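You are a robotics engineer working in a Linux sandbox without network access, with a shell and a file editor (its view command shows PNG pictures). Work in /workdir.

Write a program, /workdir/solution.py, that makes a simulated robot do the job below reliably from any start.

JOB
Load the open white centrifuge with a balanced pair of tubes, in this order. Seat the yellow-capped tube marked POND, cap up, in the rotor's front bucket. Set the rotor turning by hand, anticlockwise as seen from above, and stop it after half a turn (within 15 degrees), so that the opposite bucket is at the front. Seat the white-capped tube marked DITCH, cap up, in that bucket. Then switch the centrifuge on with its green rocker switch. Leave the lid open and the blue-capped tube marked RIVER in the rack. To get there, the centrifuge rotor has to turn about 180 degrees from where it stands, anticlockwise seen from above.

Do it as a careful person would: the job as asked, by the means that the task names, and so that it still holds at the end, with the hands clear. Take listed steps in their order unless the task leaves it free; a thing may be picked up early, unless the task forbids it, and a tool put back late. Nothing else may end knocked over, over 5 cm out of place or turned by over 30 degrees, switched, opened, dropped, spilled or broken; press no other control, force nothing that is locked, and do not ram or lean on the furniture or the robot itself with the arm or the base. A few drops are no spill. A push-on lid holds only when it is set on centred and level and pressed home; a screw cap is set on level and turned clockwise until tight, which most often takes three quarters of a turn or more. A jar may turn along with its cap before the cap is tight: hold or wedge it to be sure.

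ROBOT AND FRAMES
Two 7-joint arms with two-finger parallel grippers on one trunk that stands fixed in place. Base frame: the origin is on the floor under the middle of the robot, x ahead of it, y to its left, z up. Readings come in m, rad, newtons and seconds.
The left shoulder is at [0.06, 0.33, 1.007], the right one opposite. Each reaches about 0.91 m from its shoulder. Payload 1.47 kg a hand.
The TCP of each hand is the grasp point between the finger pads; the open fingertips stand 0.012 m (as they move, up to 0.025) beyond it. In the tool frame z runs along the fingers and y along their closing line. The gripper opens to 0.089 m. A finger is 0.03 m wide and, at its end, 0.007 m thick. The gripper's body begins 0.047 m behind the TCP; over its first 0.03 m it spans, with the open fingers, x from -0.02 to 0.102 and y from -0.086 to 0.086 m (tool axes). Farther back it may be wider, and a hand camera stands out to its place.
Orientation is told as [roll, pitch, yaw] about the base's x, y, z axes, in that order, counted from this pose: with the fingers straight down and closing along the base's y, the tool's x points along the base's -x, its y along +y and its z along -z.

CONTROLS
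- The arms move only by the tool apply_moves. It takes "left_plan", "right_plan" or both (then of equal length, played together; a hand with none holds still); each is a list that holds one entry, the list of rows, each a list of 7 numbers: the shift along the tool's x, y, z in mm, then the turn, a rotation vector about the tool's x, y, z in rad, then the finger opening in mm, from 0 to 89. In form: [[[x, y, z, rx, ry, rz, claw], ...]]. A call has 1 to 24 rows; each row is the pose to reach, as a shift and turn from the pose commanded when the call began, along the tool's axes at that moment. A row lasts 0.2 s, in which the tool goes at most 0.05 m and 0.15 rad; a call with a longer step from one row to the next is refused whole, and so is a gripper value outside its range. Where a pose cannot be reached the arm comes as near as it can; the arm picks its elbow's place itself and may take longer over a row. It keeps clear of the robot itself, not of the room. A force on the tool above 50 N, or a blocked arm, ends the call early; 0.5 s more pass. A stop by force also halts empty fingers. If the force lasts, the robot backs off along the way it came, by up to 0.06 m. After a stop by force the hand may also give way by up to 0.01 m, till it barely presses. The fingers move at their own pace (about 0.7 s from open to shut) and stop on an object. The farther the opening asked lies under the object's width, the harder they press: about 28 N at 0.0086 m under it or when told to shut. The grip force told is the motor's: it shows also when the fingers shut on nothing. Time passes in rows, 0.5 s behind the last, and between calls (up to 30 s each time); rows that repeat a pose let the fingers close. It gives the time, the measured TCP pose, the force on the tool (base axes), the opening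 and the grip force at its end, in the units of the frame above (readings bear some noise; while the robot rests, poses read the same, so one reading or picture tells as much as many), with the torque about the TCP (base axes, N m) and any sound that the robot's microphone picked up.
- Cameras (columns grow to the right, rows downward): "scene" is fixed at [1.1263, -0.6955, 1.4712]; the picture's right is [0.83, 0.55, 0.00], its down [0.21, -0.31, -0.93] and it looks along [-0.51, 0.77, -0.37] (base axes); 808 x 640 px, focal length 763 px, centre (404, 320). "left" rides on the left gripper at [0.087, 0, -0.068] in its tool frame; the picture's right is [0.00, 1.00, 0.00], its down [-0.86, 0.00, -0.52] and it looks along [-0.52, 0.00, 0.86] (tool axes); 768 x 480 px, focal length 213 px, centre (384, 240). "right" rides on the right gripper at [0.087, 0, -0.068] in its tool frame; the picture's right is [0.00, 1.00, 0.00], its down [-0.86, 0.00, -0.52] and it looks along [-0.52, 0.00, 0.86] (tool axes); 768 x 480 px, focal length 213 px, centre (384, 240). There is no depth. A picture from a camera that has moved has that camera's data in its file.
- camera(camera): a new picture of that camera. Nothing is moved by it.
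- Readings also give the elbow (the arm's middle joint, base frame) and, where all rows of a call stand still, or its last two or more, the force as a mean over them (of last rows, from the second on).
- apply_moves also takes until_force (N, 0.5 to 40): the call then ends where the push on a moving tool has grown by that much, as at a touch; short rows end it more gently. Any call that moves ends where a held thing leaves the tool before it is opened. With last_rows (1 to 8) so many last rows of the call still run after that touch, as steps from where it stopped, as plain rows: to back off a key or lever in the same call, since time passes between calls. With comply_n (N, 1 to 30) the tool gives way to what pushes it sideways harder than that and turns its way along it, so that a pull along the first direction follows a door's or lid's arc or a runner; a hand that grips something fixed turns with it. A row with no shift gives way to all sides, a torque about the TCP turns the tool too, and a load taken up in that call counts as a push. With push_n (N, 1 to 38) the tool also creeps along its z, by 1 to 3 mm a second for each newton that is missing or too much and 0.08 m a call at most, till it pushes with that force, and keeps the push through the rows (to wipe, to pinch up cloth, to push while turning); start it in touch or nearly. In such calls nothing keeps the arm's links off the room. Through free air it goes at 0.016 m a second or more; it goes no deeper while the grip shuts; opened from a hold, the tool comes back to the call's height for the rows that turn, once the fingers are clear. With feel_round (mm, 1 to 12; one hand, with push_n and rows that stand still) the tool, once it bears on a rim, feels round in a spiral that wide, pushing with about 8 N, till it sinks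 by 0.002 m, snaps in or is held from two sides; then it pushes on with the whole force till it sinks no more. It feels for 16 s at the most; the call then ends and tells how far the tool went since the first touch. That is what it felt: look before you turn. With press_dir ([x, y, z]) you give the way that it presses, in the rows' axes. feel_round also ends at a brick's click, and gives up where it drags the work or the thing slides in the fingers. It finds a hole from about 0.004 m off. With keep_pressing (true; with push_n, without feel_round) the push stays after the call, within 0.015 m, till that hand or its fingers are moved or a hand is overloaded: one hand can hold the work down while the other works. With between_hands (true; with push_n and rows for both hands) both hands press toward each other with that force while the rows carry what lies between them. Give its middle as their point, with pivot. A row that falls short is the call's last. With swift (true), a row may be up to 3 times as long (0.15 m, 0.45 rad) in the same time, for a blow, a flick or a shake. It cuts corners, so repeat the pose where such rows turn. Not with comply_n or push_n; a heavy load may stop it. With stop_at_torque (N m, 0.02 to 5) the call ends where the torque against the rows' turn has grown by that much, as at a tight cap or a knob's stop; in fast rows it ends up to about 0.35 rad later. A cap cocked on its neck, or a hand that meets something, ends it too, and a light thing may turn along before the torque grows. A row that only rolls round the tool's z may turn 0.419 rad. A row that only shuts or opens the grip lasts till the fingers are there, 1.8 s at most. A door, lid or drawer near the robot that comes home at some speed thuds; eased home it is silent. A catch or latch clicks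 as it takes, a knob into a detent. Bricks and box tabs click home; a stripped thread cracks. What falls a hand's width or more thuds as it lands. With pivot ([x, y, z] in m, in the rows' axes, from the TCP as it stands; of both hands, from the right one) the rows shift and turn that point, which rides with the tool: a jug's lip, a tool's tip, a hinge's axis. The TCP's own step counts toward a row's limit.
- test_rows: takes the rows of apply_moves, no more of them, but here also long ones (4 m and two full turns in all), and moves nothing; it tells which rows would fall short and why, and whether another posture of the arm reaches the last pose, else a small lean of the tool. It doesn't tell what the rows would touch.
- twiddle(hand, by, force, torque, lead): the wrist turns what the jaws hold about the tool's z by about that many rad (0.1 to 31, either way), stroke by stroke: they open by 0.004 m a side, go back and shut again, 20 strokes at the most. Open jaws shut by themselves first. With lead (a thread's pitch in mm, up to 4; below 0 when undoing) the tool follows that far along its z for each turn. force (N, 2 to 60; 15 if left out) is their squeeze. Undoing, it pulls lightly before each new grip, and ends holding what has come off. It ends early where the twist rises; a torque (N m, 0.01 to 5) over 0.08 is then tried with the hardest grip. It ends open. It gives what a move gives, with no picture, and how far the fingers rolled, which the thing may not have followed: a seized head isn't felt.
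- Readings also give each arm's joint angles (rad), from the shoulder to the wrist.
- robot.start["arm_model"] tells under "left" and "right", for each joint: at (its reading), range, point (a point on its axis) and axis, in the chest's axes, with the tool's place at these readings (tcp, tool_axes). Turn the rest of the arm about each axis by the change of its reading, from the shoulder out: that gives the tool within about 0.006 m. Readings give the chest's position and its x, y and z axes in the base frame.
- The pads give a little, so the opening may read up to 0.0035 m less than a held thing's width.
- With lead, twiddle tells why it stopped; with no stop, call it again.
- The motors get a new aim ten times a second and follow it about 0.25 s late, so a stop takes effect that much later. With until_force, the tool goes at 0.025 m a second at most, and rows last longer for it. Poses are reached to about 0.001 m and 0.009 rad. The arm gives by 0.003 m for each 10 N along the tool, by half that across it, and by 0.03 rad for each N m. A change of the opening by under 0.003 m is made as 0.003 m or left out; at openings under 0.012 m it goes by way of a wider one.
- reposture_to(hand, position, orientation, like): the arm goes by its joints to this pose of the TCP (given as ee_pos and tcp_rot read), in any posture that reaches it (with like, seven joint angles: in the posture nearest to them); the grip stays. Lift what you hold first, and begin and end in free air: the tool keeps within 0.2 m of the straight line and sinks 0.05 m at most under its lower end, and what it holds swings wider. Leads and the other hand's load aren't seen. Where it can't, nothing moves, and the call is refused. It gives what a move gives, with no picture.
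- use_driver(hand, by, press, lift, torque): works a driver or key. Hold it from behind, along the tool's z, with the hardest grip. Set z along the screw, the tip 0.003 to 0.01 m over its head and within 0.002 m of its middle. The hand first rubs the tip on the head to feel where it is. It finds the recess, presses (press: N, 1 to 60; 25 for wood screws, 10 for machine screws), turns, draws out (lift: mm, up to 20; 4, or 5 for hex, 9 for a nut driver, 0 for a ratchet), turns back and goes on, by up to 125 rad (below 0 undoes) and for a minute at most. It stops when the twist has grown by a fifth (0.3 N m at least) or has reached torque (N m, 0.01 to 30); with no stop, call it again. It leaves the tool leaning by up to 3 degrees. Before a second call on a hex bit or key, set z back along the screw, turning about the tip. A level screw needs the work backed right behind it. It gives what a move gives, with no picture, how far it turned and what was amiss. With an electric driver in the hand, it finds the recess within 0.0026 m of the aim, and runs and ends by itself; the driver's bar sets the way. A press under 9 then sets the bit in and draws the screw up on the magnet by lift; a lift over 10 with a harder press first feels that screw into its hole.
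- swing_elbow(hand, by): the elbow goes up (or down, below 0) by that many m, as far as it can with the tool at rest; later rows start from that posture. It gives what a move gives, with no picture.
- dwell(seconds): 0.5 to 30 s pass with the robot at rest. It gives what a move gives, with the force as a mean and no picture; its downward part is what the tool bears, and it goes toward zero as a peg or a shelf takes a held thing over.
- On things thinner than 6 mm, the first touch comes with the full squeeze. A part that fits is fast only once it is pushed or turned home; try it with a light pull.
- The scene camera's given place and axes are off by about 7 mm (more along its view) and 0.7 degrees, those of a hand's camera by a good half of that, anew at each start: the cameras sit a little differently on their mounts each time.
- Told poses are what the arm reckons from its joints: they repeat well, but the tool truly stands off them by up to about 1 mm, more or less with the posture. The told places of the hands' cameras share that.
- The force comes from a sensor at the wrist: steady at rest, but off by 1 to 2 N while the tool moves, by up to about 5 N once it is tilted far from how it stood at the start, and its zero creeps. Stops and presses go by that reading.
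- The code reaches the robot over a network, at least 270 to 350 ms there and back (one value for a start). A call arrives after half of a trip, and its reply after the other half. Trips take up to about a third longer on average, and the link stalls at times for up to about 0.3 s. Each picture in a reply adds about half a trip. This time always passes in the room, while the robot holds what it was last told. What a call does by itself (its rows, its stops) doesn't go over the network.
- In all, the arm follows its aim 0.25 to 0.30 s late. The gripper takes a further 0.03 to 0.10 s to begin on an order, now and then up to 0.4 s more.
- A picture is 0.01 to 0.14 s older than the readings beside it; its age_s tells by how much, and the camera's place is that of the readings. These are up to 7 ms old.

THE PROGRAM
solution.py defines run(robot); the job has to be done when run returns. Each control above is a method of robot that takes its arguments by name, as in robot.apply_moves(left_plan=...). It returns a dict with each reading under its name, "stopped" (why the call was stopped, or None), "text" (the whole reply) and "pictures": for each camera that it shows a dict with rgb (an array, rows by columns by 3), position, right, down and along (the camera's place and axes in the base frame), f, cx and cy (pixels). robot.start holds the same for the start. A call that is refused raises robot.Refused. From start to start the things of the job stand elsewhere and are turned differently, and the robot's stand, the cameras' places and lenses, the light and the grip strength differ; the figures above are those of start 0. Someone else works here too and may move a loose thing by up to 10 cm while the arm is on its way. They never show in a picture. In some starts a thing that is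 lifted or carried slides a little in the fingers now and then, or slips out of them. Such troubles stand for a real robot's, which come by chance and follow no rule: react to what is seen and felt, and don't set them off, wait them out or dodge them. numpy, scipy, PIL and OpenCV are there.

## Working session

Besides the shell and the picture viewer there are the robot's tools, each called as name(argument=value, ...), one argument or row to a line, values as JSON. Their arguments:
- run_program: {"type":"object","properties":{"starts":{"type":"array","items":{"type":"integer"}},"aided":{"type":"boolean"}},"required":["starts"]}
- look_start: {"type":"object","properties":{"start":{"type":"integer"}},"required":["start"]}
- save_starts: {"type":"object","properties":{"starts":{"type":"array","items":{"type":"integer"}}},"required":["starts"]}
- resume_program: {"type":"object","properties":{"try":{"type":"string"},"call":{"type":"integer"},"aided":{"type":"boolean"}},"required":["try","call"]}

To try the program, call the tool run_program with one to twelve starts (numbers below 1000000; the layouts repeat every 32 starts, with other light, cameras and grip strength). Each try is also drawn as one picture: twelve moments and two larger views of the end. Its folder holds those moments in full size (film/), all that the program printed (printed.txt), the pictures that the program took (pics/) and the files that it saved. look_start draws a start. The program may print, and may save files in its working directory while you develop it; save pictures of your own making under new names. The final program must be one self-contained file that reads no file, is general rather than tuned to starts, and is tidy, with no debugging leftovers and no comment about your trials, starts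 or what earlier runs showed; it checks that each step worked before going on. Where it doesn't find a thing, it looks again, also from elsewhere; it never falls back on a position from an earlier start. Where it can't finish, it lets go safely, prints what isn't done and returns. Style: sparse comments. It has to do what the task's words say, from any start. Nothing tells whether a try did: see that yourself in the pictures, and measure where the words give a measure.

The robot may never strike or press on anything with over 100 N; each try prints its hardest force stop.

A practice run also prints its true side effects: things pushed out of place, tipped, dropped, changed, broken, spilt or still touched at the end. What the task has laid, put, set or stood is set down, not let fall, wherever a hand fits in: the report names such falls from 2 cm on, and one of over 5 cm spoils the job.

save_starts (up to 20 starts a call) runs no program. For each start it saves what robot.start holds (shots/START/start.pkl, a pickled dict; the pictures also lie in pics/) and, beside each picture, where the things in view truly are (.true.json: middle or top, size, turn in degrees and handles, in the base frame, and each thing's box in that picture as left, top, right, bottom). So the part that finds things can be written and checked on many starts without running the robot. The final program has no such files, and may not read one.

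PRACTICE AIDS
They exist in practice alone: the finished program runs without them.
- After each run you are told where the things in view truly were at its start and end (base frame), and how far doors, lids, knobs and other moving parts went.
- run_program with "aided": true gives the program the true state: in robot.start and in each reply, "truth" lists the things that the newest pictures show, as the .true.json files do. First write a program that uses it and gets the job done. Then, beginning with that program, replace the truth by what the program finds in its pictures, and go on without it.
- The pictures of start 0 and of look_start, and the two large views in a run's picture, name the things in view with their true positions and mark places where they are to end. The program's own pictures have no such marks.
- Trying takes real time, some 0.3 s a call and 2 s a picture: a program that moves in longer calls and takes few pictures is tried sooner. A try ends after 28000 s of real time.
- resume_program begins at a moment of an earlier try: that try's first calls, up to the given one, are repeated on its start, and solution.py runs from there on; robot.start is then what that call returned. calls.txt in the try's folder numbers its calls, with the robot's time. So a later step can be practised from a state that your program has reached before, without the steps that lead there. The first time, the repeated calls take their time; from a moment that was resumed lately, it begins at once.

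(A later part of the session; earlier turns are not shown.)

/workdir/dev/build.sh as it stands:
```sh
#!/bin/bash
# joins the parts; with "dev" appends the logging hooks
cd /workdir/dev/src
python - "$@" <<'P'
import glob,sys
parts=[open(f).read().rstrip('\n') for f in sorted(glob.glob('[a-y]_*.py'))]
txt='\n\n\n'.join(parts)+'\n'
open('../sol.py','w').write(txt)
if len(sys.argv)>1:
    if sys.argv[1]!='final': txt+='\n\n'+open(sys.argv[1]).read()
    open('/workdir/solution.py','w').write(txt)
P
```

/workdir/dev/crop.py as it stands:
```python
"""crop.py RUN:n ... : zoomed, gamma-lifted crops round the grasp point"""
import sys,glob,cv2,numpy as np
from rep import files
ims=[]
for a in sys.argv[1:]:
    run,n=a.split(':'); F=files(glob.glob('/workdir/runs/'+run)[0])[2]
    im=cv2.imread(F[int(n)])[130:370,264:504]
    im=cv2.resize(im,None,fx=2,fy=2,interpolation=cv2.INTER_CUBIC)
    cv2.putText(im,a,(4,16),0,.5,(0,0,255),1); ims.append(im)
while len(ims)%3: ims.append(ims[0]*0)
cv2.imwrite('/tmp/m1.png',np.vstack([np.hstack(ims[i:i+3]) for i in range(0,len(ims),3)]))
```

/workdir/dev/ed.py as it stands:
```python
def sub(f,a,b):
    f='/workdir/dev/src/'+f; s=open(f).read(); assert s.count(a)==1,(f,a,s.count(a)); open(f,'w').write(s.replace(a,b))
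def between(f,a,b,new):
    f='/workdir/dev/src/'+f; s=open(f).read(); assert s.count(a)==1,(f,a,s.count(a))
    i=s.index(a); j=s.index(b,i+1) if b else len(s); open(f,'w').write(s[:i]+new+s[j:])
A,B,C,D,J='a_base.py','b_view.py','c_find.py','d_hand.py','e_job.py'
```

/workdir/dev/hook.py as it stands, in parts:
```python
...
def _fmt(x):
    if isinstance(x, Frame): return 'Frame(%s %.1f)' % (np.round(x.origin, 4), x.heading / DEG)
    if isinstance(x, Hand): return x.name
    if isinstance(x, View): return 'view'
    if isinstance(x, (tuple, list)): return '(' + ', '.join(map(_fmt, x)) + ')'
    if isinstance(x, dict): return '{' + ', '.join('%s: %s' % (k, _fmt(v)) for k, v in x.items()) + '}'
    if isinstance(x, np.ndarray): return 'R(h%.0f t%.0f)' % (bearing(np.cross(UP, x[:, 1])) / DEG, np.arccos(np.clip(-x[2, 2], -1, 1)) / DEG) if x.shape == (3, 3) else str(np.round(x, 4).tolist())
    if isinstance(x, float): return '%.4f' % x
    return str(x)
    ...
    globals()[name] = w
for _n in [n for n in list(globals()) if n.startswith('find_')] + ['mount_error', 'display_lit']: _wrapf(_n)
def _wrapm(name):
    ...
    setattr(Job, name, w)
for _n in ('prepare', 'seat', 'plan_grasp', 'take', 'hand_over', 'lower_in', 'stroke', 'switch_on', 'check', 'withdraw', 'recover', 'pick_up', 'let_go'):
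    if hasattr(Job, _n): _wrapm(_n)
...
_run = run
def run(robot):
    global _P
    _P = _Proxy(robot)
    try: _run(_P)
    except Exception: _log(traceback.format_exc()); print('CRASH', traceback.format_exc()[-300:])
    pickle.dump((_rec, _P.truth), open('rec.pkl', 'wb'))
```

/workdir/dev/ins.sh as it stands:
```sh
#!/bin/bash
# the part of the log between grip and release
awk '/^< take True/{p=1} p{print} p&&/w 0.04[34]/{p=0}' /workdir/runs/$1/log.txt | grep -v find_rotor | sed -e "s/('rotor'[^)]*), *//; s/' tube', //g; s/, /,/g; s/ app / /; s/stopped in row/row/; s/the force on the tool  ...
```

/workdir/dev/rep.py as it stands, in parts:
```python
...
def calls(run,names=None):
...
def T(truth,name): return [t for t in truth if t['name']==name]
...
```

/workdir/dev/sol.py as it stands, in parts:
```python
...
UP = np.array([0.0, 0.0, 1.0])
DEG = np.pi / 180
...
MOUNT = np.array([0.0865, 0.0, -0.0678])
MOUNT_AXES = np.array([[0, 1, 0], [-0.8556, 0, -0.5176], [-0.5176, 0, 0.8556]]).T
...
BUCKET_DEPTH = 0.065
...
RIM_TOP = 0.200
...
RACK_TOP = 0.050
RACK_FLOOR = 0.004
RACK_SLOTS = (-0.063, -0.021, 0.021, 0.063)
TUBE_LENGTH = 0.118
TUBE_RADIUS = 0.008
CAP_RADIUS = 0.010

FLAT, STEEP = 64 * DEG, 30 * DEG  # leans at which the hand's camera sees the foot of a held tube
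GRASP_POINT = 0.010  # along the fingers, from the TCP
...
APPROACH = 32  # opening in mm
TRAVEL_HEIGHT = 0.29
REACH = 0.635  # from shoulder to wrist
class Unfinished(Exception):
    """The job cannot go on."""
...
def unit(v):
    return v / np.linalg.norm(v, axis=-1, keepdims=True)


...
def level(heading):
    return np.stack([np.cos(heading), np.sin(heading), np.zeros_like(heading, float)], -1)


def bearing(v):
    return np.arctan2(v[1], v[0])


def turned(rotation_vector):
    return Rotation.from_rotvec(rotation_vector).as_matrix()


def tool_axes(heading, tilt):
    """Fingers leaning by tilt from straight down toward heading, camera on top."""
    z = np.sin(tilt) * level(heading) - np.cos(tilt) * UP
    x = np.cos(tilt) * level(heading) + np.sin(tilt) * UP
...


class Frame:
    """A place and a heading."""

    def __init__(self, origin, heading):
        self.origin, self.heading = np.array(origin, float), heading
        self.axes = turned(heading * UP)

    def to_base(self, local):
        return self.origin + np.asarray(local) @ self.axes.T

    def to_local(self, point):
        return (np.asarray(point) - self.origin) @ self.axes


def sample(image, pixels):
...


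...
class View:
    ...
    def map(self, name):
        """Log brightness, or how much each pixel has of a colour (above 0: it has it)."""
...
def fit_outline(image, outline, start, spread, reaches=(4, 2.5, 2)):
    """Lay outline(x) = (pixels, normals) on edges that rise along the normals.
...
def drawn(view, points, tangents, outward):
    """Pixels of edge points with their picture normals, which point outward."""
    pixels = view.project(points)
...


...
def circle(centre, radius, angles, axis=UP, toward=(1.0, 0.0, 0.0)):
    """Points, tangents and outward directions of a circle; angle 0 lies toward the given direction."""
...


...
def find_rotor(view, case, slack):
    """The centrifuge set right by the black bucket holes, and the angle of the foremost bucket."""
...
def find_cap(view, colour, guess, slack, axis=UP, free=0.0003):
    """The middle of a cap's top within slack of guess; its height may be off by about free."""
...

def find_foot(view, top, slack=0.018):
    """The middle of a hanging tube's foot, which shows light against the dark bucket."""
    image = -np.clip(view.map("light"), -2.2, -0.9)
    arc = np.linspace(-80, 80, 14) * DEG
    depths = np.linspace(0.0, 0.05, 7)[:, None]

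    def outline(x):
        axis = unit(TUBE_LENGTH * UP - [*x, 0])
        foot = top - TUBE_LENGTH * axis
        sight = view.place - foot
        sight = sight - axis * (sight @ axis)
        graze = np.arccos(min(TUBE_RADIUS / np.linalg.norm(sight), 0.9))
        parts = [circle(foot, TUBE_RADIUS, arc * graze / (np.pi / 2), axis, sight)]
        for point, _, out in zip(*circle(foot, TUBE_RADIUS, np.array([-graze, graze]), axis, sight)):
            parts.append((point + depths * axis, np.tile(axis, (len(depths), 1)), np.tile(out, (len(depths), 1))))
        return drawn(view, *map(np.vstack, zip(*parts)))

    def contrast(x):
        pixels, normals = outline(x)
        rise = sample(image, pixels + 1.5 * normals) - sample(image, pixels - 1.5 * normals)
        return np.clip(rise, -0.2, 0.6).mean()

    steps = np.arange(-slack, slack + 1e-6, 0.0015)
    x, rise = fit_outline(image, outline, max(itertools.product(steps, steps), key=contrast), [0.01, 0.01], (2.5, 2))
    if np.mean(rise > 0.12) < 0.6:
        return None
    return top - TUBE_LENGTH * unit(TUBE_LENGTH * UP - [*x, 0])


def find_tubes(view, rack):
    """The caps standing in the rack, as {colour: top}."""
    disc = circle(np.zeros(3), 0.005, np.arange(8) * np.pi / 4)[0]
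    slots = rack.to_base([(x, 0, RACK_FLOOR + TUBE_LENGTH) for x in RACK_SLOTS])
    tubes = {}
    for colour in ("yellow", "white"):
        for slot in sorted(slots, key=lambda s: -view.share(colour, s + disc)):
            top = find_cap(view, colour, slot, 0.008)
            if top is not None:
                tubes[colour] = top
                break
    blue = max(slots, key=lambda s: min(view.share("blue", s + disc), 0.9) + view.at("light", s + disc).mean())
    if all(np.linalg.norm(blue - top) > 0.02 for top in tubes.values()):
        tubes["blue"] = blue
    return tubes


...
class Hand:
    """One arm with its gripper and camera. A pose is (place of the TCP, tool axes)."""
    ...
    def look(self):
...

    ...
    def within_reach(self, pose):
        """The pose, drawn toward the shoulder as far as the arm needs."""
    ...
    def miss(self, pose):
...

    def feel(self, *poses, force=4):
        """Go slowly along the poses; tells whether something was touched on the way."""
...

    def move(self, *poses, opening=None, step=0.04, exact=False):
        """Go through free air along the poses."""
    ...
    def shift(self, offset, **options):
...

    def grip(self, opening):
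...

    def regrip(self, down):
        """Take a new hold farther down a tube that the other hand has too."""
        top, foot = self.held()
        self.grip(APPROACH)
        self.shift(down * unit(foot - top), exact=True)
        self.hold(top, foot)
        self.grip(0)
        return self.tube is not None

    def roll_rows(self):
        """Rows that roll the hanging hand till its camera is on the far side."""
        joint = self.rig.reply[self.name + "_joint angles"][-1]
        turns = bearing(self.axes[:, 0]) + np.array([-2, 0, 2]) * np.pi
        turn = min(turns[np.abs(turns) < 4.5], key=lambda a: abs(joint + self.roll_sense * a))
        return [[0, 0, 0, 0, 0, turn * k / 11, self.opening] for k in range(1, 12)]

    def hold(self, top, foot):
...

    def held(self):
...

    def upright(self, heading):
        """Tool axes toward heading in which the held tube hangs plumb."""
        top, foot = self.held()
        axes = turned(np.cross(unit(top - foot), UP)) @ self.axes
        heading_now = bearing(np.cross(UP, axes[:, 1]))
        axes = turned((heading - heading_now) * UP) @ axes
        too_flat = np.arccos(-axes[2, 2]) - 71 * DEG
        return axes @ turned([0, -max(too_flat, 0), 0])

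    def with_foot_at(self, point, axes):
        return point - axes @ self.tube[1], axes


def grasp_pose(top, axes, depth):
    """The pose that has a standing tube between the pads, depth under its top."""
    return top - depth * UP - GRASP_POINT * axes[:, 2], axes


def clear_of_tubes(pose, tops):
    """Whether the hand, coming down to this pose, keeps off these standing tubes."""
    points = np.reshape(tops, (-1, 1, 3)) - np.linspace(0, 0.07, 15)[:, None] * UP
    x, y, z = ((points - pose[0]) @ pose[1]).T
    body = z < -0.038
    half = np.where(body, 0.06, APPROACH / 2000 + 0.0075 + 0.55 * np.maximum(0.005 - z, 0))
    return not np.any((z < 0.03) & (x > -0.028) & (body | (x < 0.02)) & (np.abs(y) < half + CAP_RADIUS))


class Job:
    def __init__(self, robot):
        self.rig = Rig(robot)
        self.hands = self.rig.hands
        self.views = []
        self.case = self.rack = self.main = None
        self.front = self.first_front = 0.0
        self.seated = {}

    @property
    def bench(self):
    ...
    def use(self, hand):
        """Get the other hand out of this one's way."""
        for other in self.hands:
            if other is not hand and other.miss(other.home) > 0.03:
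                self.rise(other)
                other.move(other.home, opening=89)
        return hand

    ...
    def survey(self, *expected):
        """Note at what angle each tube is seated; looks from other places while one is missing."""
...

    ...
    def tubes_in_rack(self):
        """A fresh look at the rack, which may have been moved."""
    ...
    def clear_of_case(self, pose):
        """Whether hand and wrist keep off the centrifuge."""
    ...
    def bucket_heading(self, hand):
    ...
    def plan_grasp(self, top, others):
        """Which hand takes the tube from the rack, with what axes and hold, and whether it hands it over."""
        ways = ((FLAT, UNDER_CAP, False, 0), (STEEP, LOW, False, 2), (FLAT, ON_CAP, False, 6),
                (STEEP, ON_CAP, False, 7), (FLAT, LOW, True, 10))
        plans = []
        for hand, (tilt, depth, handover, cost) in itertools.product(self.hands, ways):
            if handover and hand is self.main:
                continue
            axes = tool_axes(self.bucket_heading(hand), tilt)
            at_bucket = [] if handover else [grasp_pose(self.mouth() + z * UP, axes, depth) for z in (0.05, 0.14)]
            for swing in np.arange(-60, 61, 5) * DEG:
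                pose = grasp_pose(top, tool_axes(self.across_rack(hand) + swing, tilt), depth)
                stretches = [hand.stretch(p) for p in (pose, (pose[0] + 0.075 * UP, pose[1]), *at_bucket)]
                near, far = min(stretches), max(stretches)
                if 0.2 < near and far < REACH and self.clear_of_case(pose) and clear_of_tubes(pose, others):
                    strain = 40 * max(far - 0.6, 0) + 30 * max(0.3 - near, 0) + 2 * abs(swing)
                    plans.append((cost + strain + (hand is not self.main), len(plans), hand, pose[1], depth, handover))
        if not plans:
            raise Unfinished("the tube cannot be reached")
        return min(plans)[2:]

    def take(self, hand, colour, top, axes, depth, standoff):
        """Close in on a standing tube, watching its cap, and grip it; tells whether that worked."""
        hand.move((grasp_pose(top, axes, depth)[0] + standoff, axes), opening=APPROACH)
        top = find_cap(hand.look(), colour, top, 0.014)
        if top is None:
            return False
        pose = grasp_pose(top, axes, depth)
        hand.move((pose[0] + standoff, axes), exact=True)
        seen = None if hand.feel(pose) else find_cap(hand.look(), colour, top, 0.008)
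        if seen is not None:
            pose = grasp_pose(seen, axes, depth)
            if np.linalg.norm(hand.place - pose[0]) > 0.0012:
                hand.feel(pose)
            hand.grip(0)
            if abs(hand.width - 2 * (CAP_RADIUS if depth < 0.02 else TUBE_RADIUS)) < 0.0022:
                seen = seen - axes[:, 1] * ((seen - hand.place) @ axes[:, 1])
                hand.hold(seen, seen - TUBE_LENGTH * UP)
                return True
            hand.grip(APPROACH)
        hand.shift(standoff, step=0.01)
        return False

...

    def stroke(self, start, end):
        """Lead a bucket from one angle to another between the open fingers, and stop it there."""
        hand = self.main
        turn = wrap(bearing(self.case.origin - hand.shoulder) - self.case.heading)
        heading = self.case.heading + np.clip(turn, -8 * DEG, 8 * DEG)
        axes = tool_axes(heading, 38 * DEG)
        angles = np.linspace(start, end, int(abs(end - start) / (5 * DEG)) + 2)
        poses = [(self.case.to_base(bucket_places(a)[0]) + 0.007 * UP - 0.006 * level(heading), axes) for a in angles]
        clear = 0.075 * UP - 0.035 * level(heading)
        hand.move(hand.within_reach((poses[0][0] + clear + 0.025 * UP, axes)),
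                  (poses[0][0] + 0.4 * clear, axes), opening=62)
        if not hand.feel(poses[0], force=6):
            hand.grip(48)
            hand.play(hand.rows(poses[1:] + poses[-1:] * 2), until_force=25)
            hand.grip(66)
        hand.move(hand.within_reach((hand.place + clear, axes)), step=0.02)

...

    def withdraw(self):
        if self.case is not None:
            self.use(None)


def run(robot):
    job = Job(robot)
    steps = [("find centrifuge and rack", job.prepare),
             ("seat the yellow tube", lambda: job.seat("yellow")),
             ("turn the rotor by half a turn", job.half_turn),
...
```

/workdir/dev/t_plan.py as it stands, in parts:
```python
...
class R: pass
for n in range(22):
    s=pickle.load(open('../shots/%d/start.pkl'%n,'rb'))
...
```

```bash
cd /workdir/dev && python crop.py 015_start6:66 015_start6:69 015_start6:20 015_start16:68 015_start16:76 015_start5:18; ./ins.sh 015_start5 | head -14;  ./ins.sh 015_start16 | grep -A8 "lower_in (right,white"
```

```text
< take True
 16 t32.0 r [0.3185,-0.4074,1.066] R(h15 t30) F [-0.2,0.1,-0.2] w 0.0161 
> lower_in (right,yellow)
 17 t37.2 r [0.7022,-0.3262,1.182] R(h-20 t29) F [0.1,0.1,0.1] w 0.0161 
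 18 pic right [([0.707,-0.327,1.159],0),([0.264,-0.466,0.973],0),([0.353,-0.377,0.973],0)]
 find_cap (yellow) -> [0.7075,-0.3282,1.2184]
 find_foot () -> [0.7062,-0.3277,1.1005]
 19 t39.0 r [0.7025,-0.3244,1.1766] R(h-20 t30) F [0.1,0.1,-0.1] w 0.0161 
 20 t43.8 r [0.702,-0.3245,1.1153] R(h-20 t31) F [0.1,0.3,0.6] w 0.0161 STOP row 18 (right hand): until
 21 t45.5 r [0.7022,-0.3245,1.1154] R(h-20 t30) F [0.1,0.0,0.1] w 0.0437 
< take True
 61 t139.8 r [0.2647,-0.4575,1.078] R(h-100 t64) F [0.5,0.4,-0.5] w 0.0156 
> lower_in (right,white)
 62 t145.6 r [0.7,-0.3243,1.1918] R(h-20 t63) F [0.4,-0.2,-0.2] w 0.0156 
> lower_in (right,white)
 67 t161.9 r [0.7233,0.1652,1.1891] R(h25 t64) F [1.3,0.8,0.0] w 0.0157 
 68 pic right [([0.951,0.171,1.079],0),([0.728,0.168,1.151],19),([0.775,-0.117,0.973],0)]
 find_cap (white) -> None
 find_foot () -> [0.7123,0.1595,1.098]
 69 t164.0 r [0.7331,0.1697,1.1855] R(h26 t71) F [1.2,0.9,-0.2] w 0.0157 
 70 t165.1 r [0.7319,0.1699,1.1851] R(h25 t71) F [1.3,1.1,0.1] w 0.0157 
 71 pic right [([0.951,0.171,1.079],0),([0.741,0.175,1.148],12),([0.775,-0.117,0.973],0)]
 find_cap (white) -> [0.7476,0.1767,1.2109]
```

View /tmp/m1.png

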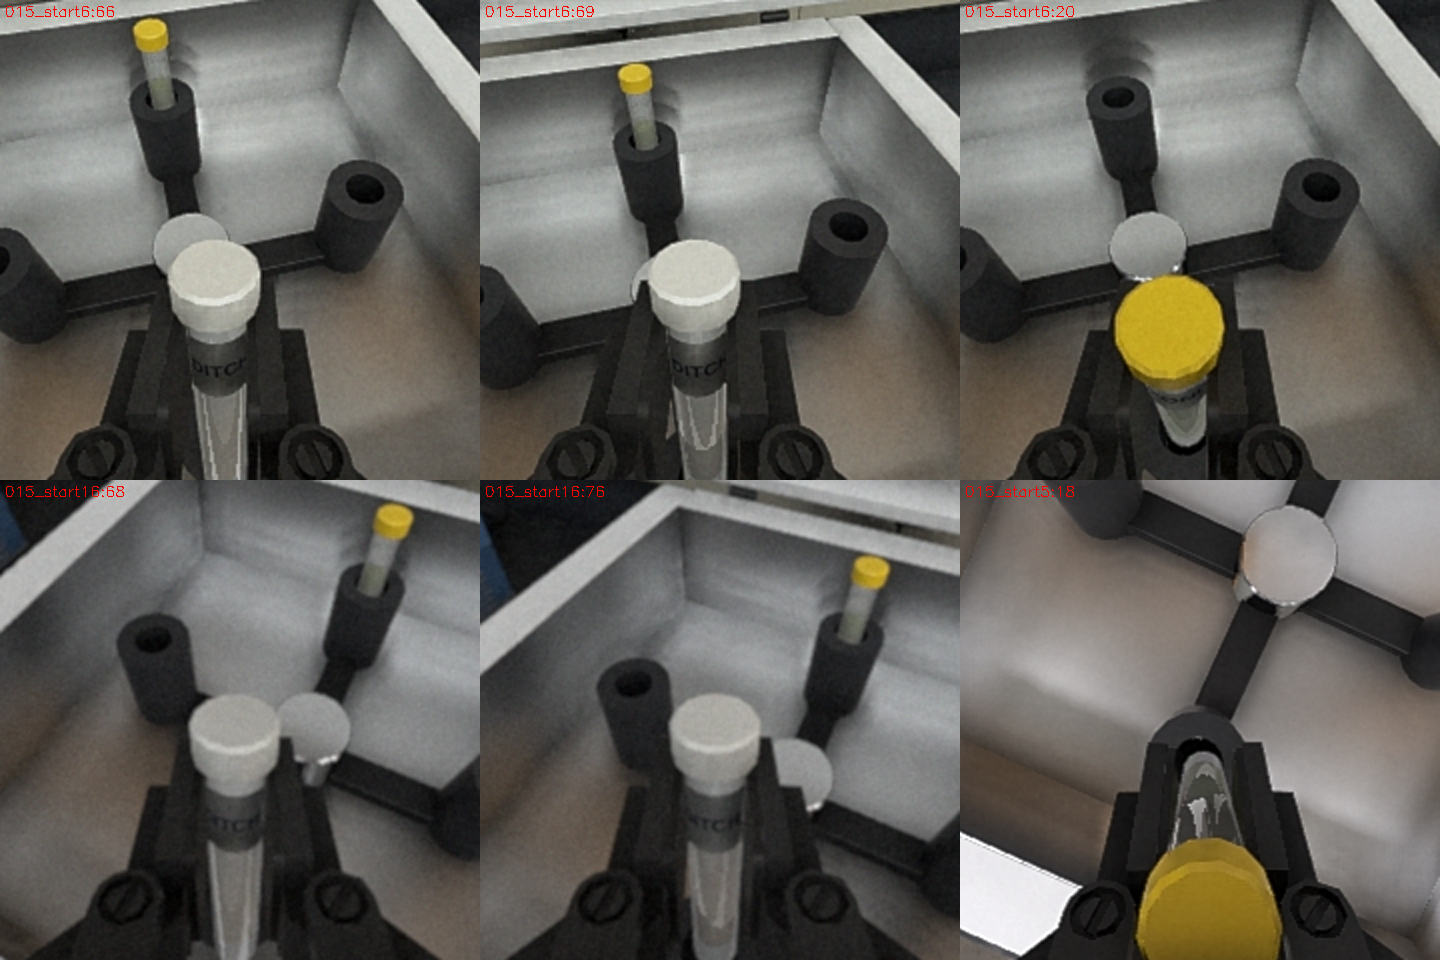

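```bash
cd /workdir/dev && python - <<'E'
from ed import *
between(A,'FLAT, STEEP =','TRAVEL_HEIGHT','''FLAT, STEEP = 66 * DEG, 30 * DEG  # leans at which the hand's camera sees the foot of a held tube
ON_CAP, UNDER_CAP, LOW = 0.010, 0.029, 0.045  # holds on a tube, down from its top
PAD_TIP, PAD_MIDDLE = 0.010, 0.002  # along the fingers, from the TCP
APPROACH = 32  # opening in mm
''')
between(C,'def find_foot(','def find_tubes(','''def find_foot(view, top, heading):
    """The middle of a hanging tube's foot, which shows light against a dark hole."""
    image = -np.clip(view.map("light"), -2.2, -0.9)
    arc = np.linspace(-1, 1, 14) * 0.89
    heights = np.linspace(0.0, 0.05, 7)[:, None]

    def foot_at(x):
        return top + np.r_[x, -np.sqrt(TUBE_LENGTH ** 2 - x @ x)] @ turned(heading * UP).T

    def outline(x):
        foot = foot_at(x)
        axis = unit(top - foot)
        sight = view.place - foot
        sight = sight - axis * (sight @ axis)
        graze = np.arccos(min(TUBE_RADIUS / np.linalg.norm(sight), 0.9))
        parts = [circle(foot, TUBE_RADIUS, arc * graze, axis, sight)]
        for point, _, out in zip(*circle(foot, TUBE_RADIUS, np.array([-graze, graze]), axis, sight)):
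            parts.append((point + heights * axis, np.tile(axis, (len(heights), 1)), np.tile(out, (len(heights), 1))))
        return drawn(view, *map(np.vstack, zip(*parts)))

    def contrast(x):
        pixels, normals = outline(x)
        rise = sample(image, pixels + 1.5 * normals) - sample(image, pixels - 1.5 * normals)
        return np.clip(rise, -0.2, 0.6).mean()

    start = max(np.mgrid[-0.056:0.02:0.0016, -0.0144:0.015:0.0016].reshape(2, -1).T, key=contrast)
    x, rise = fit_outline(image, outline, start, [0.01, 0.01], (2.5, 2))
    return foot_at(x) if np.mean(rise > 0.12) > 0.6 else None


def find_held(view, colour, heading, *guesses):
    """Top and foot of a held tube that hangs about as one of the guesses has it; the foot may be None."""
    for top, foot in guesses:
        top = find_cap(view, colour, top, 0.010, unit(top - foot), free=0.0005)
        if top is not None:
            break
    else:
        top = guesses[0][0]
    return top, find_foot(view, top, heading)


''')
between(D,'    def upright(self','    def with_foot_at','''    def hanging(self):
        """Top and foot of a tube that has slid down till its cap rests on the fingers."""
        return self.place + np.array([[0.026, 0, 0.009], [-0.091, 0, 0.025]]) @ self.axes.T

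    def upright(self, heading):
        """Tool axes toward heading in which the held tube hangs plumb, or as nearly as the wrist may."""
        top, foot = self.held()
        axes = turned(np.cross(unit(top - foot), UP)) @ self.axes
        return no_flatter(turned((heading - heading_of(axes)) * UP) @ axes, 82 * DEG)

''')
sub(A,'''class Frame:''','''def heading_of(axes):
    return bearing(np.cross(UP, axes[:, 1]))


def no_flatter(axes, tilt):
    return axes @ turned([0, min(tilt - np.arccos(-axes[2, 2]), 0), 0])


class Frame:''')
E
./build.sh; cat > t_held.py <<'E'
from rep import *
import sys,time
np.set_printoptions(precision=1,suppress=True,linewidth=170)
for run in sorted(sum([glob.glob('../runs/'+a) for a in sys.argv[1:]],[])):
    o=[]; last=None
    for name,v,a,k,t in calls(run,['find_cap','find_foot']):
        if name=='find_cap': last=(v.n,a); continue
        if last[0]!=v.n: continue
        colour,top,_,axis=last[1][:4]
        R=v.axes@MOUNT_AXES.T; P=v.place-R@MOUNT
        hang=P+np.array([[0.026,0,0.015],[-0.091,0,0.031]])@R.T
        top,foot=find_held(v,colour,heading_of(R),(top,top-.118*axis),hang)
        if not T(t,'centrifuge tube'): continue
        tr=min(T(t,'centrifuge tube'),key=lambda x:np.linalg.norm(x['centre']-top))
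        o.append('%d%s:'%(v.n,colour[0])+('None' if foot is None else '%s %.0f/%s'%(1000*((top+foot)/2-tr['centre']),np.arccos(unit(top-foot)[2])/DEG,tr.get('tilt'))))
    print(run[8:],*o)
E
python t_held.py '01[45]_*'
```

```text
014_start2 19y:[ 2.   0.3 -2.3] 0/1 65w:[ 2.3  0.8 -1. ] 1/1
014_start7 18y:[-0.7  0.6 -0.2] 1/1 68w:[-0.3  0.8  1.3] 0/0
015_start0 18y:[-0.9 -0.3 -1.2] 0/0 65w:[-0.9 -0.3 -0.8] 1/0
015_start12 19y:[ 1.2 -0.2 -1.7] 1/1 65w:[ 1.5 -0.9 -1. ] 0/0
015_start16 19y:[-0.3  0.4  1.1] 0/0 68w:[-1.4 -1.5  3.7] 16/19 71w:[-1.5 -1.7  3.3] 10/12 76w:[-0.6 -1.1  3.5] 11/13 81w:[-1.5 -0.8  4.2] 11/13 86w:[-0.8 -0.8  3.7] 12/14 90w:[-1.5 -1.1  4.5] 12/14 94w:[-0.7 -0.8  3.8] 12/14 99w:[-1.2 -1.3  4.1] 12/14 103w:[-1.7 -1.5  4.4] 12/15 107w:[-1.6 -1.6  4.5] 12/15 111w:[-1.7 -0.8  4.3] 12/15 115w:[-1.  -1.2  4.8] 12/15
015_start5 18y:[-0.1 -1.   0.6] 1/0 63w:[-0.6  0.   1.4] 1/1
015_start6 20y:[ 0.4 -1.   0.6] 1/1 66w:[-2.5 -0.4  3.1] 16/18 69w:[-2.  -0.8  3.8] 9/11 74w:[-1.6 -0.7  4.5] 9/12 79w:[-2.  -1.3  4.5] 10/12 84w:[-2.  -1.2  4.9] 10/13 88w:[-1.5 -1.1  4.3] 10/12 92w:[-1.8 -0.8  4.5] 10/13 96w:[-1.6 -1.5  4.4] 10/13 100w:[-1.4 -0.9  5.1] 10/13 104w:[-1.2 -0.6  4.9] 10/12 108w:[-1.9 -1.3  4.8] 10/13 112w:[-1.4 -1.4  4.9] 11/13
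015_start9 18y:[ 1.3 -1.2 -1.1] 1/0 65w:[ 1.1 -1.  -1.2] 0/0
```

```bash
cd /workdir/dev && python - <<'E'
from ed import *
sub(D,'[[0.026, 0, 0.009], [-0.091, 0, 0.025]]','[[0.023, 0, 0.009], [-0.094, 0, 0.025]]')
between(J,'def grasp_pose(','def clear_of_tubes','''def grasp_pose(top, axes, depth, along=PAD_MIDDLE):
    """The pose that has a standing tube between the pads, depth under its top."""
    return top - depth * UP - along * axes[:, 2], axes


''')
sub(J,'''        self.seated = {}
''','''        self.seated = {}
        self.taken = None  # colour, rack slot and hand's heading of the tube taken last
''')
sub(J,'''            if other is not hand and other.miss(other.home) > 0.03:
                self.rise(other)
                other.move(other.home, opening=89)
''','''            if other is not hand and other.miss(other.home) > 0.03:
                self.rise(other)
                other.move(other.home, opening=89)
''')
between(J,'        ways = ((FLAT','        plans = []','''        ways = ((FLAT, UNDER_CAP, False, 0), (STEEP, UNDER_CAP + 0.005, False, 6), (FLAT, LOW, True, 10),
                (FLAT, ON_CAP, False, 20), (STEEP, ON_CAP, False, 21))
''')
sub(J,'''                if 0.2 < near and far < REACH and self.clear_of_case(pose) and clear_of_tubes(pose, others):
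''','''                if (0.2 < near and far < REACH and self.clear_of_case(pose)
                        and clear_of_tubes(grasp_pose(top, pose[1], depth, PAD_TIP), others)):
''')
between(J,'    def take(','    def stroke(','''    def take(self, hand, colour, top, axes, depth, standoff, along=PAD_MIDDLE):
        """Close in on a standing tube, watching its cap, and grip it; tells whether that worked."""
        hand.move((grasp_pose(top, axes, depth, PAD_TIP)[0] + standoff, axes), opening=APPROACH)
        top = find_cap(hand.look(), colour, top, 0.014)
        if top is None:
            return False
        pose = grasp_pose(top, axes, depth, PAD_TIP)
        hand.move((pose[0] + standoff, axes), exact=True)
        top = None if hand.feel(pose) else find_cap(hand.look(), colour, top, 0.008)
        if top is not None:
            width = 2 * (CAP_RADIUS if depth < 0.02 else TUBE_RADIUS)
            hand.opening = 1000 * width + 8
            hand.feel(grasp_pose(top, axes, depth, along))
            hand.grip(0)
            if abs(hand.width - width) < 0.0022:
                top = top - axes[:, 1] * ((top - hand.place) @ axes[:, 1])
                hand.hold(top, top - TUBE_LENGTH * UP)
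                return True
            hand.grip(APPROACH)
        hand.feel(pose)
        hand.shift(standoff, step=0.01)
        return False

    def carry(self, hand, foot, heading):
        """Bring the held tube's foot to a point, by a way above the centrifuge's rim."""
        axes, height = hand.upright(heading), max(self.bench + RIM_TOP + 0.03, foot[2])
        hand.move(hand.within_reach(hand.with_foot_at(np.r_[hand.held()[1, :2], height], hand.axes)),
                  hand.within_reach(hand.with_foot_at(np.r_[foot[:2], height], axes)),
                  hand.with_foot_at(foot, axes), step=0.03)

    def hand_over(self, giver, colour):
        """The main hand takes the tube from the other one; tells whether that worked."""
        taker = self.main
        between = (giver.shoulder + taker.shoulder) / 2
        forward = bearing(giver.place - between)
        spot = between + min(0.56, np.linalg.norm((giver.place - between)[:2])) * level(forward)
        self.carry(giver, np.r_[spot[:2], self.bench + RIM_TOP + 0.03], forward - giver.side * 72 * DEG)
        axes = tool_axes(forward - taker.side * 72 * DEG, FLAT)
        back = -level(heading_of(axes))
        self.rise(taker)
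        taker.move((grasp_pose(giver.held()[0], axes, 0.004)[0] + 0.1 * back, axes), opening=APPROACH)
        if self.take(taker, colour, giver.held()[0], axes, 0.004, 0.035 * back, PAD_TIP):
            # Each in turn moves down, so that the taker ends with the secure hold under the cap.
            if giver.regrip(LOW + 0.035):
                taker.regrip(UNDER_CAP)
        free = taker if taker.tube is None else giver
        free.grip(40)
        free.shift(-0.09 * level(heading_of(free.axes)), step=0.02)
        return free is giver

    def fetch(self, colour):
        """Take a tube from the rack; returns the hand that then has it, or None."""
        for _ in range(5):
            tubes = self.tubes_in_rack()
            if colour not in tubes:
                continue
            top = tubes.pop(colour)
            hand, axes, depth, handover = self.plan_grasp(top, list(tubes.values()))
            self.rise(self.use(hand))
            above = grasp_pose(top, axes, depth, PAD_TIP)[0]
            hand.move(hand.within_reach(([*above[:2], self.bench + TRAVEL_HEIGHT], axes)), opening=APPROACH)
            if not self.take(hand, colour, top, axes, depth, (depth + 0.035) * UP):
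                continue
            self.taken = (colour, hand.held()[1] + RACK_DEPTH * UP, heading_of(axes))
            hand.shift(0.07 * UP, step=0.015)
            if not handover:
                return hand
            if self.hand_over(hand, colour):
                return self.main
            self.put_back(self.use(hand))
        return None

    def lower_in(self, hand, colour, find_mouth, depth, heading):
        """Set the held tube down in a hole and let go; tells whether it went in."""
        self.carry(hand, find_mouth(None) + 0.018 * UP, heading)
        blocked = 0
        for attempt in range(12):
            view = hand.look()
            mouth = find_mouth(view)
            top, foot = find_held(view, colour, heading, hand.held(), hand.hanging())
            if foot is None and attempt < 4:
                aside = 0.012 * level(heading) + 0.008 * level(attempt * 2.1)
                hand.move(hand.with_foot_at(mouth + 0.018 * UP + aside, hand.axes))
                continue
            if foot is not None:
                hand.hold(top, foot)
            axes = hand.upright(heading)
            target = mouth + 0.0035 * (blocked > 1) * level(blocked * 2.4)
            hand.move(hand.with_foot_at(target + 0.012 * UP, axes), exact=True)
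            if foot is not None and np.linalg.norm((foot - mouth)[:2]) > 0.005 and attempt < 7:
                continue
            if hand.sink(target, depth, axes):
                hand.grip(APPROACH + 4)
                self.rise(hand, step=0.015)
                return True
            blocked += 1
            hand.shift((mouth[2] + 0.018 - hand.held()[1, 2]) * UP, step=0.012)
        return False

    def put_back(self, hand):
        colour, slot, heading = self.taken
        if not self.lower_in(hand, colour, lambda view: slot, RACK_DEPTH, heading):
            raise Unfinished(f"the {colour} tube did not go back into the rack")

    def front_mouth(self, view):
        rotor = None if view is None else find_rotor(view, self.case, 0.004)
        if rotor is not None and abs(rotor[1] - self.front) > 1 * DEG:
            self.front = rotor[1]
        return self.mouth()

    def seat(self, colour):
        for _ in range(3):
            try:
                hand = self.fetch(colour)
                if hand is None:
                    raise Unfinished(f"the {colour} tube was not found")
                if not self.lower_in(hand, colour, self.front_mouth, BUCKET_DEPTH, self.bucket_heading(hand)):
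                    self.put_back(hand)
            except Dropped:
                print(f"The {colour} tube slipped out of the fingers.")
            self.survey(colour, *self.seated)
            if self.seated.get(colour) == self.front:
                return
        raise Unfinished(f"the {colour} tube is not in the front bucket")

''')
between(D,'    def regrip(','    def roll_rows','''    def regrip(self, depth):
        """Take a new hold, depth under the top of a tube that the other hand has too."""
        top, foot = self.held()
        self.grip(APPROACH)
        self.move((top + depth * unit(foot - top) - PAD_MIDDLE * self.axes[:, 2], self.axes), exact=True)
        self.hold(top, foot)
        self.grip(0)
        return self.tube is not None

''')
sub(D,'''        return point - axes @ self.tube[1], axes
''','''        return point - axes @ self.tube[1], axes

    def sink(self, mouth, depth, axes):
        """Lower the held tube into a hole till it stands; tells whether it got there."""
        steeper = no_flatter(axes, FLAT + 3 * DEG)
        if not np.allclose(steeper, axes):
            # So flat a hand has no room below: it turns round the tube while the hole holds the foot.
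            self.feel(self.with_foot_at(mouth - 0.020 * UP, axes))
            top, foot = self.held()
            if mouth[2] - foot[2] < 0.012:
                return False
            pinch = top + UNDER_CAP * unit(foot - top)
            over = np.r_[mouth[:2], pinch[2]]
            self.feel((over - steeper @ axes.T @ (pinch - self.place), steeper), force=15)
            self.hold(over + UNDER_CAP * UP, over - (TUBE_LENGTH - UNDER_CAP) * UP)
        first = max(0.008, mouth[2] - self.held()[1, 2])
        self.feel(*(self.with_foot_at(mouth - d * UP, steeper) for d in (first, depth - 0.008, depth + 0.010)))
        return mouth[2] - self.held()[1, 2] > depth - 0.014
''')
sub(A,'RACK_FLOOR = 0.004\n','RACK_DEPTH = 0.046\n')
sub(C,'RACK_FLOOR + TUBE_LENGTH','RACK_TOP - RACK_DEPTH + TUBE_LENGTH')
between(J,'    def withdraw(','def run(','''    def withdraw(self):
        for hand in self.hands:
            if hand.tube is not None:
                self.put_back(hand)
        if self.case is not None:
            self.use(None)


''')
E
sed -i "s/'recover', 'pick_up', 'let_go'/'recover', 'pick_up', 'put_back'/; s/for _n in \[n for n in list(globals()) if n.startswith('find_')\]/for _n in [n for n in list(globals()) if n.startswith('find_') and n not in ('find_held', 'find_seated')]/; s/    if isinstance(x, View): return 'view'/    if isinstance(x, View): return 'view'\n    if callable(x): return 'fn'/" hook.py
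./build.sh ../hook.py; python - <<'E'
import re
s=open('/workdir/dev/t_plan.py').read()
s=s[:s.index('for n in range(22)')]+'''
L={0:(.89,.22,.64,-.159),1:(.84,.22,.649,-.13),3:(.84,.27,.59,-.122),4:(.84,.27,.769,-.08),5:(.785,-.403,.308,-.421,-45),6:(.84,.17,.628,-.18),7:(.474,.714,.499,.244,45),9:(.89,.22,.745,-.13),10:(.84,.27,.508,-.08),15:(.89,.17,.776,-.18),16:(.84,.17,.775,-.18),'a':(.89,.22,.777,-.13),'b':(.89,.27,.777,-.12),'c':(.89,.17,.70,-.18),'d':(.89,.17,.64,-.2)}
s=pickle.load(open('../shots/0/start.pkl','rb'))
for n,v in L.items():
    r=R(); r.start=s; Hand.view_of=lambda *a:None
    j=Job(r); h=(v[4] if len(v)>4 else 0)*DEG
    j.rack=Frame([*v[2:4],.91],h-np.pi/2); j.case=Frame([*v[:2],.91],h)
'''+s[s.index('    j.main='):]
open('/workdir/dev/t_plan.py','w').write(s)
E
python t_plan.py
```

```text
0 [0.89 0.22] [ 0.64  -0.159] 0  | l h0 t66 d29  st0.57 | l h-15 t66 d29  st0.59
1 [0.84 0.22] [ 0.649 -0.13 ] 0  | l h0 t66 d29  st0.55 | l h-10 t66 d29  st0.58
3 [0.84 0.27] [ 0.59  -0.122] 0  | l h0 t66 d29  st0.51 | l h0 t66 d29  st0.58
4 [0.84 0.27] [ 0.769 -0.08 ] 0  | l h0 t66 d29  st0.60 | l h-25 t66 d29  st0.60
5 [ 0.785 -0.403] [ 0.308 -0.421] -45  | r h10 t30 d34  st0.20 | r h-55 t66 d29  st0.28
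6 [0.84 0.17] [ 0.628 -0.18 ] 0  | l h-0 t66 d29  st0.58 | l h-20 t66 d29  st0.58
7 [0.474 0.714] [0.499 0.244] 45  | l h0 t66 d29  st0.35 | l h0 t66 d29  st0.44
9 [0.89 0.22] [ 0.745 -0.13 ] 0  | l h-10 t66 d29  st0.58 | l h-30 t66 d29  st0.61
10 [0.84 0.27] [ 0.508 -0.08 ] 0  | l h0 t66 d29  st0.43 | l h0 t66 d29  st0.51
15 [0.89 0.17] [ 0.776 -0.18 ] 0  | r h0 t66 d45 HO st0.49 | r h0 t66 d45 HO st0.47
16 [0.84 0.17] [ 0.775 -0.18 ] 0  | r h0 t66 d29  st0.49 | r h0 t66 d29  st0.47
a [0.89 0.22] [ 0.777 -0.13 ] 0  | l h-10 t66 d29  st0.61 | r h-0 t66 d45 HO st0.48
b [0.89 0.27] [ 0.777 -0.12 ] 0  | l h-10 t66 d29  st0.60 | l h-30 t66 d29  st0.63
c [0.89 0.17] [ 0.7  -0.18] 0  | l h-10 t66 d29  st0.59 | l h-35 t66 d29  st0.60
d [0.89 0.17] [ 0.64 -0.2 ] 0  | l h-5 t66 d29  st0.58 | l h-25 t66 d29  st0.60
```

```bash
cd /workdir/dev && python - <<'E'
from ed import *
sub(J,'''                hand.grip(APPROACH + 4)
                self.rise(hand, step=0.015)
                return True
''','''                return True
''')
sub(J,'"""Set the held tube down in a hole and let go; tells whether it went in."""','"""Set the held tube down in a hole; tells whether it went in."""')
sub(J,'''    def put_back(self, hand):
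        colour, slot, heading = self.taken
        if not self.lower_in(hand, colour, lambda view: slot, RACK_DEPTH, heading):
            raise Unfinished(f"the {colour} tube did not go back into the rack")
''','''    def release(self, hand, opening):
        hand.grip(opening)
        self.rise(hand, step=0.015)

    def put_back(self, hand):
        colour, slot, heading = self.taken
        if not self.lower_in(hand, colour, lambda view: slot, RACK_DEPTH, heading):
            hand.feel(hand.with_foot_at(slot - RACK_DEPTH * UP, hand.axes))
        self.release(hand, APPROACH)
''')
sub(J,'''                if not self.lower_in(hand, colour, self.front_mouth, BUCKET_DEPTH, self.bucket_heading(hand)):
                    self.put_back(hand)
''','''                if self.lower_in(hand, colour, self.front_mouth, BUCKET_DEPTH, self.bucket_heading(hand)):
                    self.release(hand, 44)
                else:
                    self.put_back(hand)
''')
E
./build.sh ../hook.py; python -c "import sol"; sed -i 's/w 0.04\[34\]/w 0.04[34]|> stroke|> check|> seat/' ins.sh
```

```text
(no output)
```

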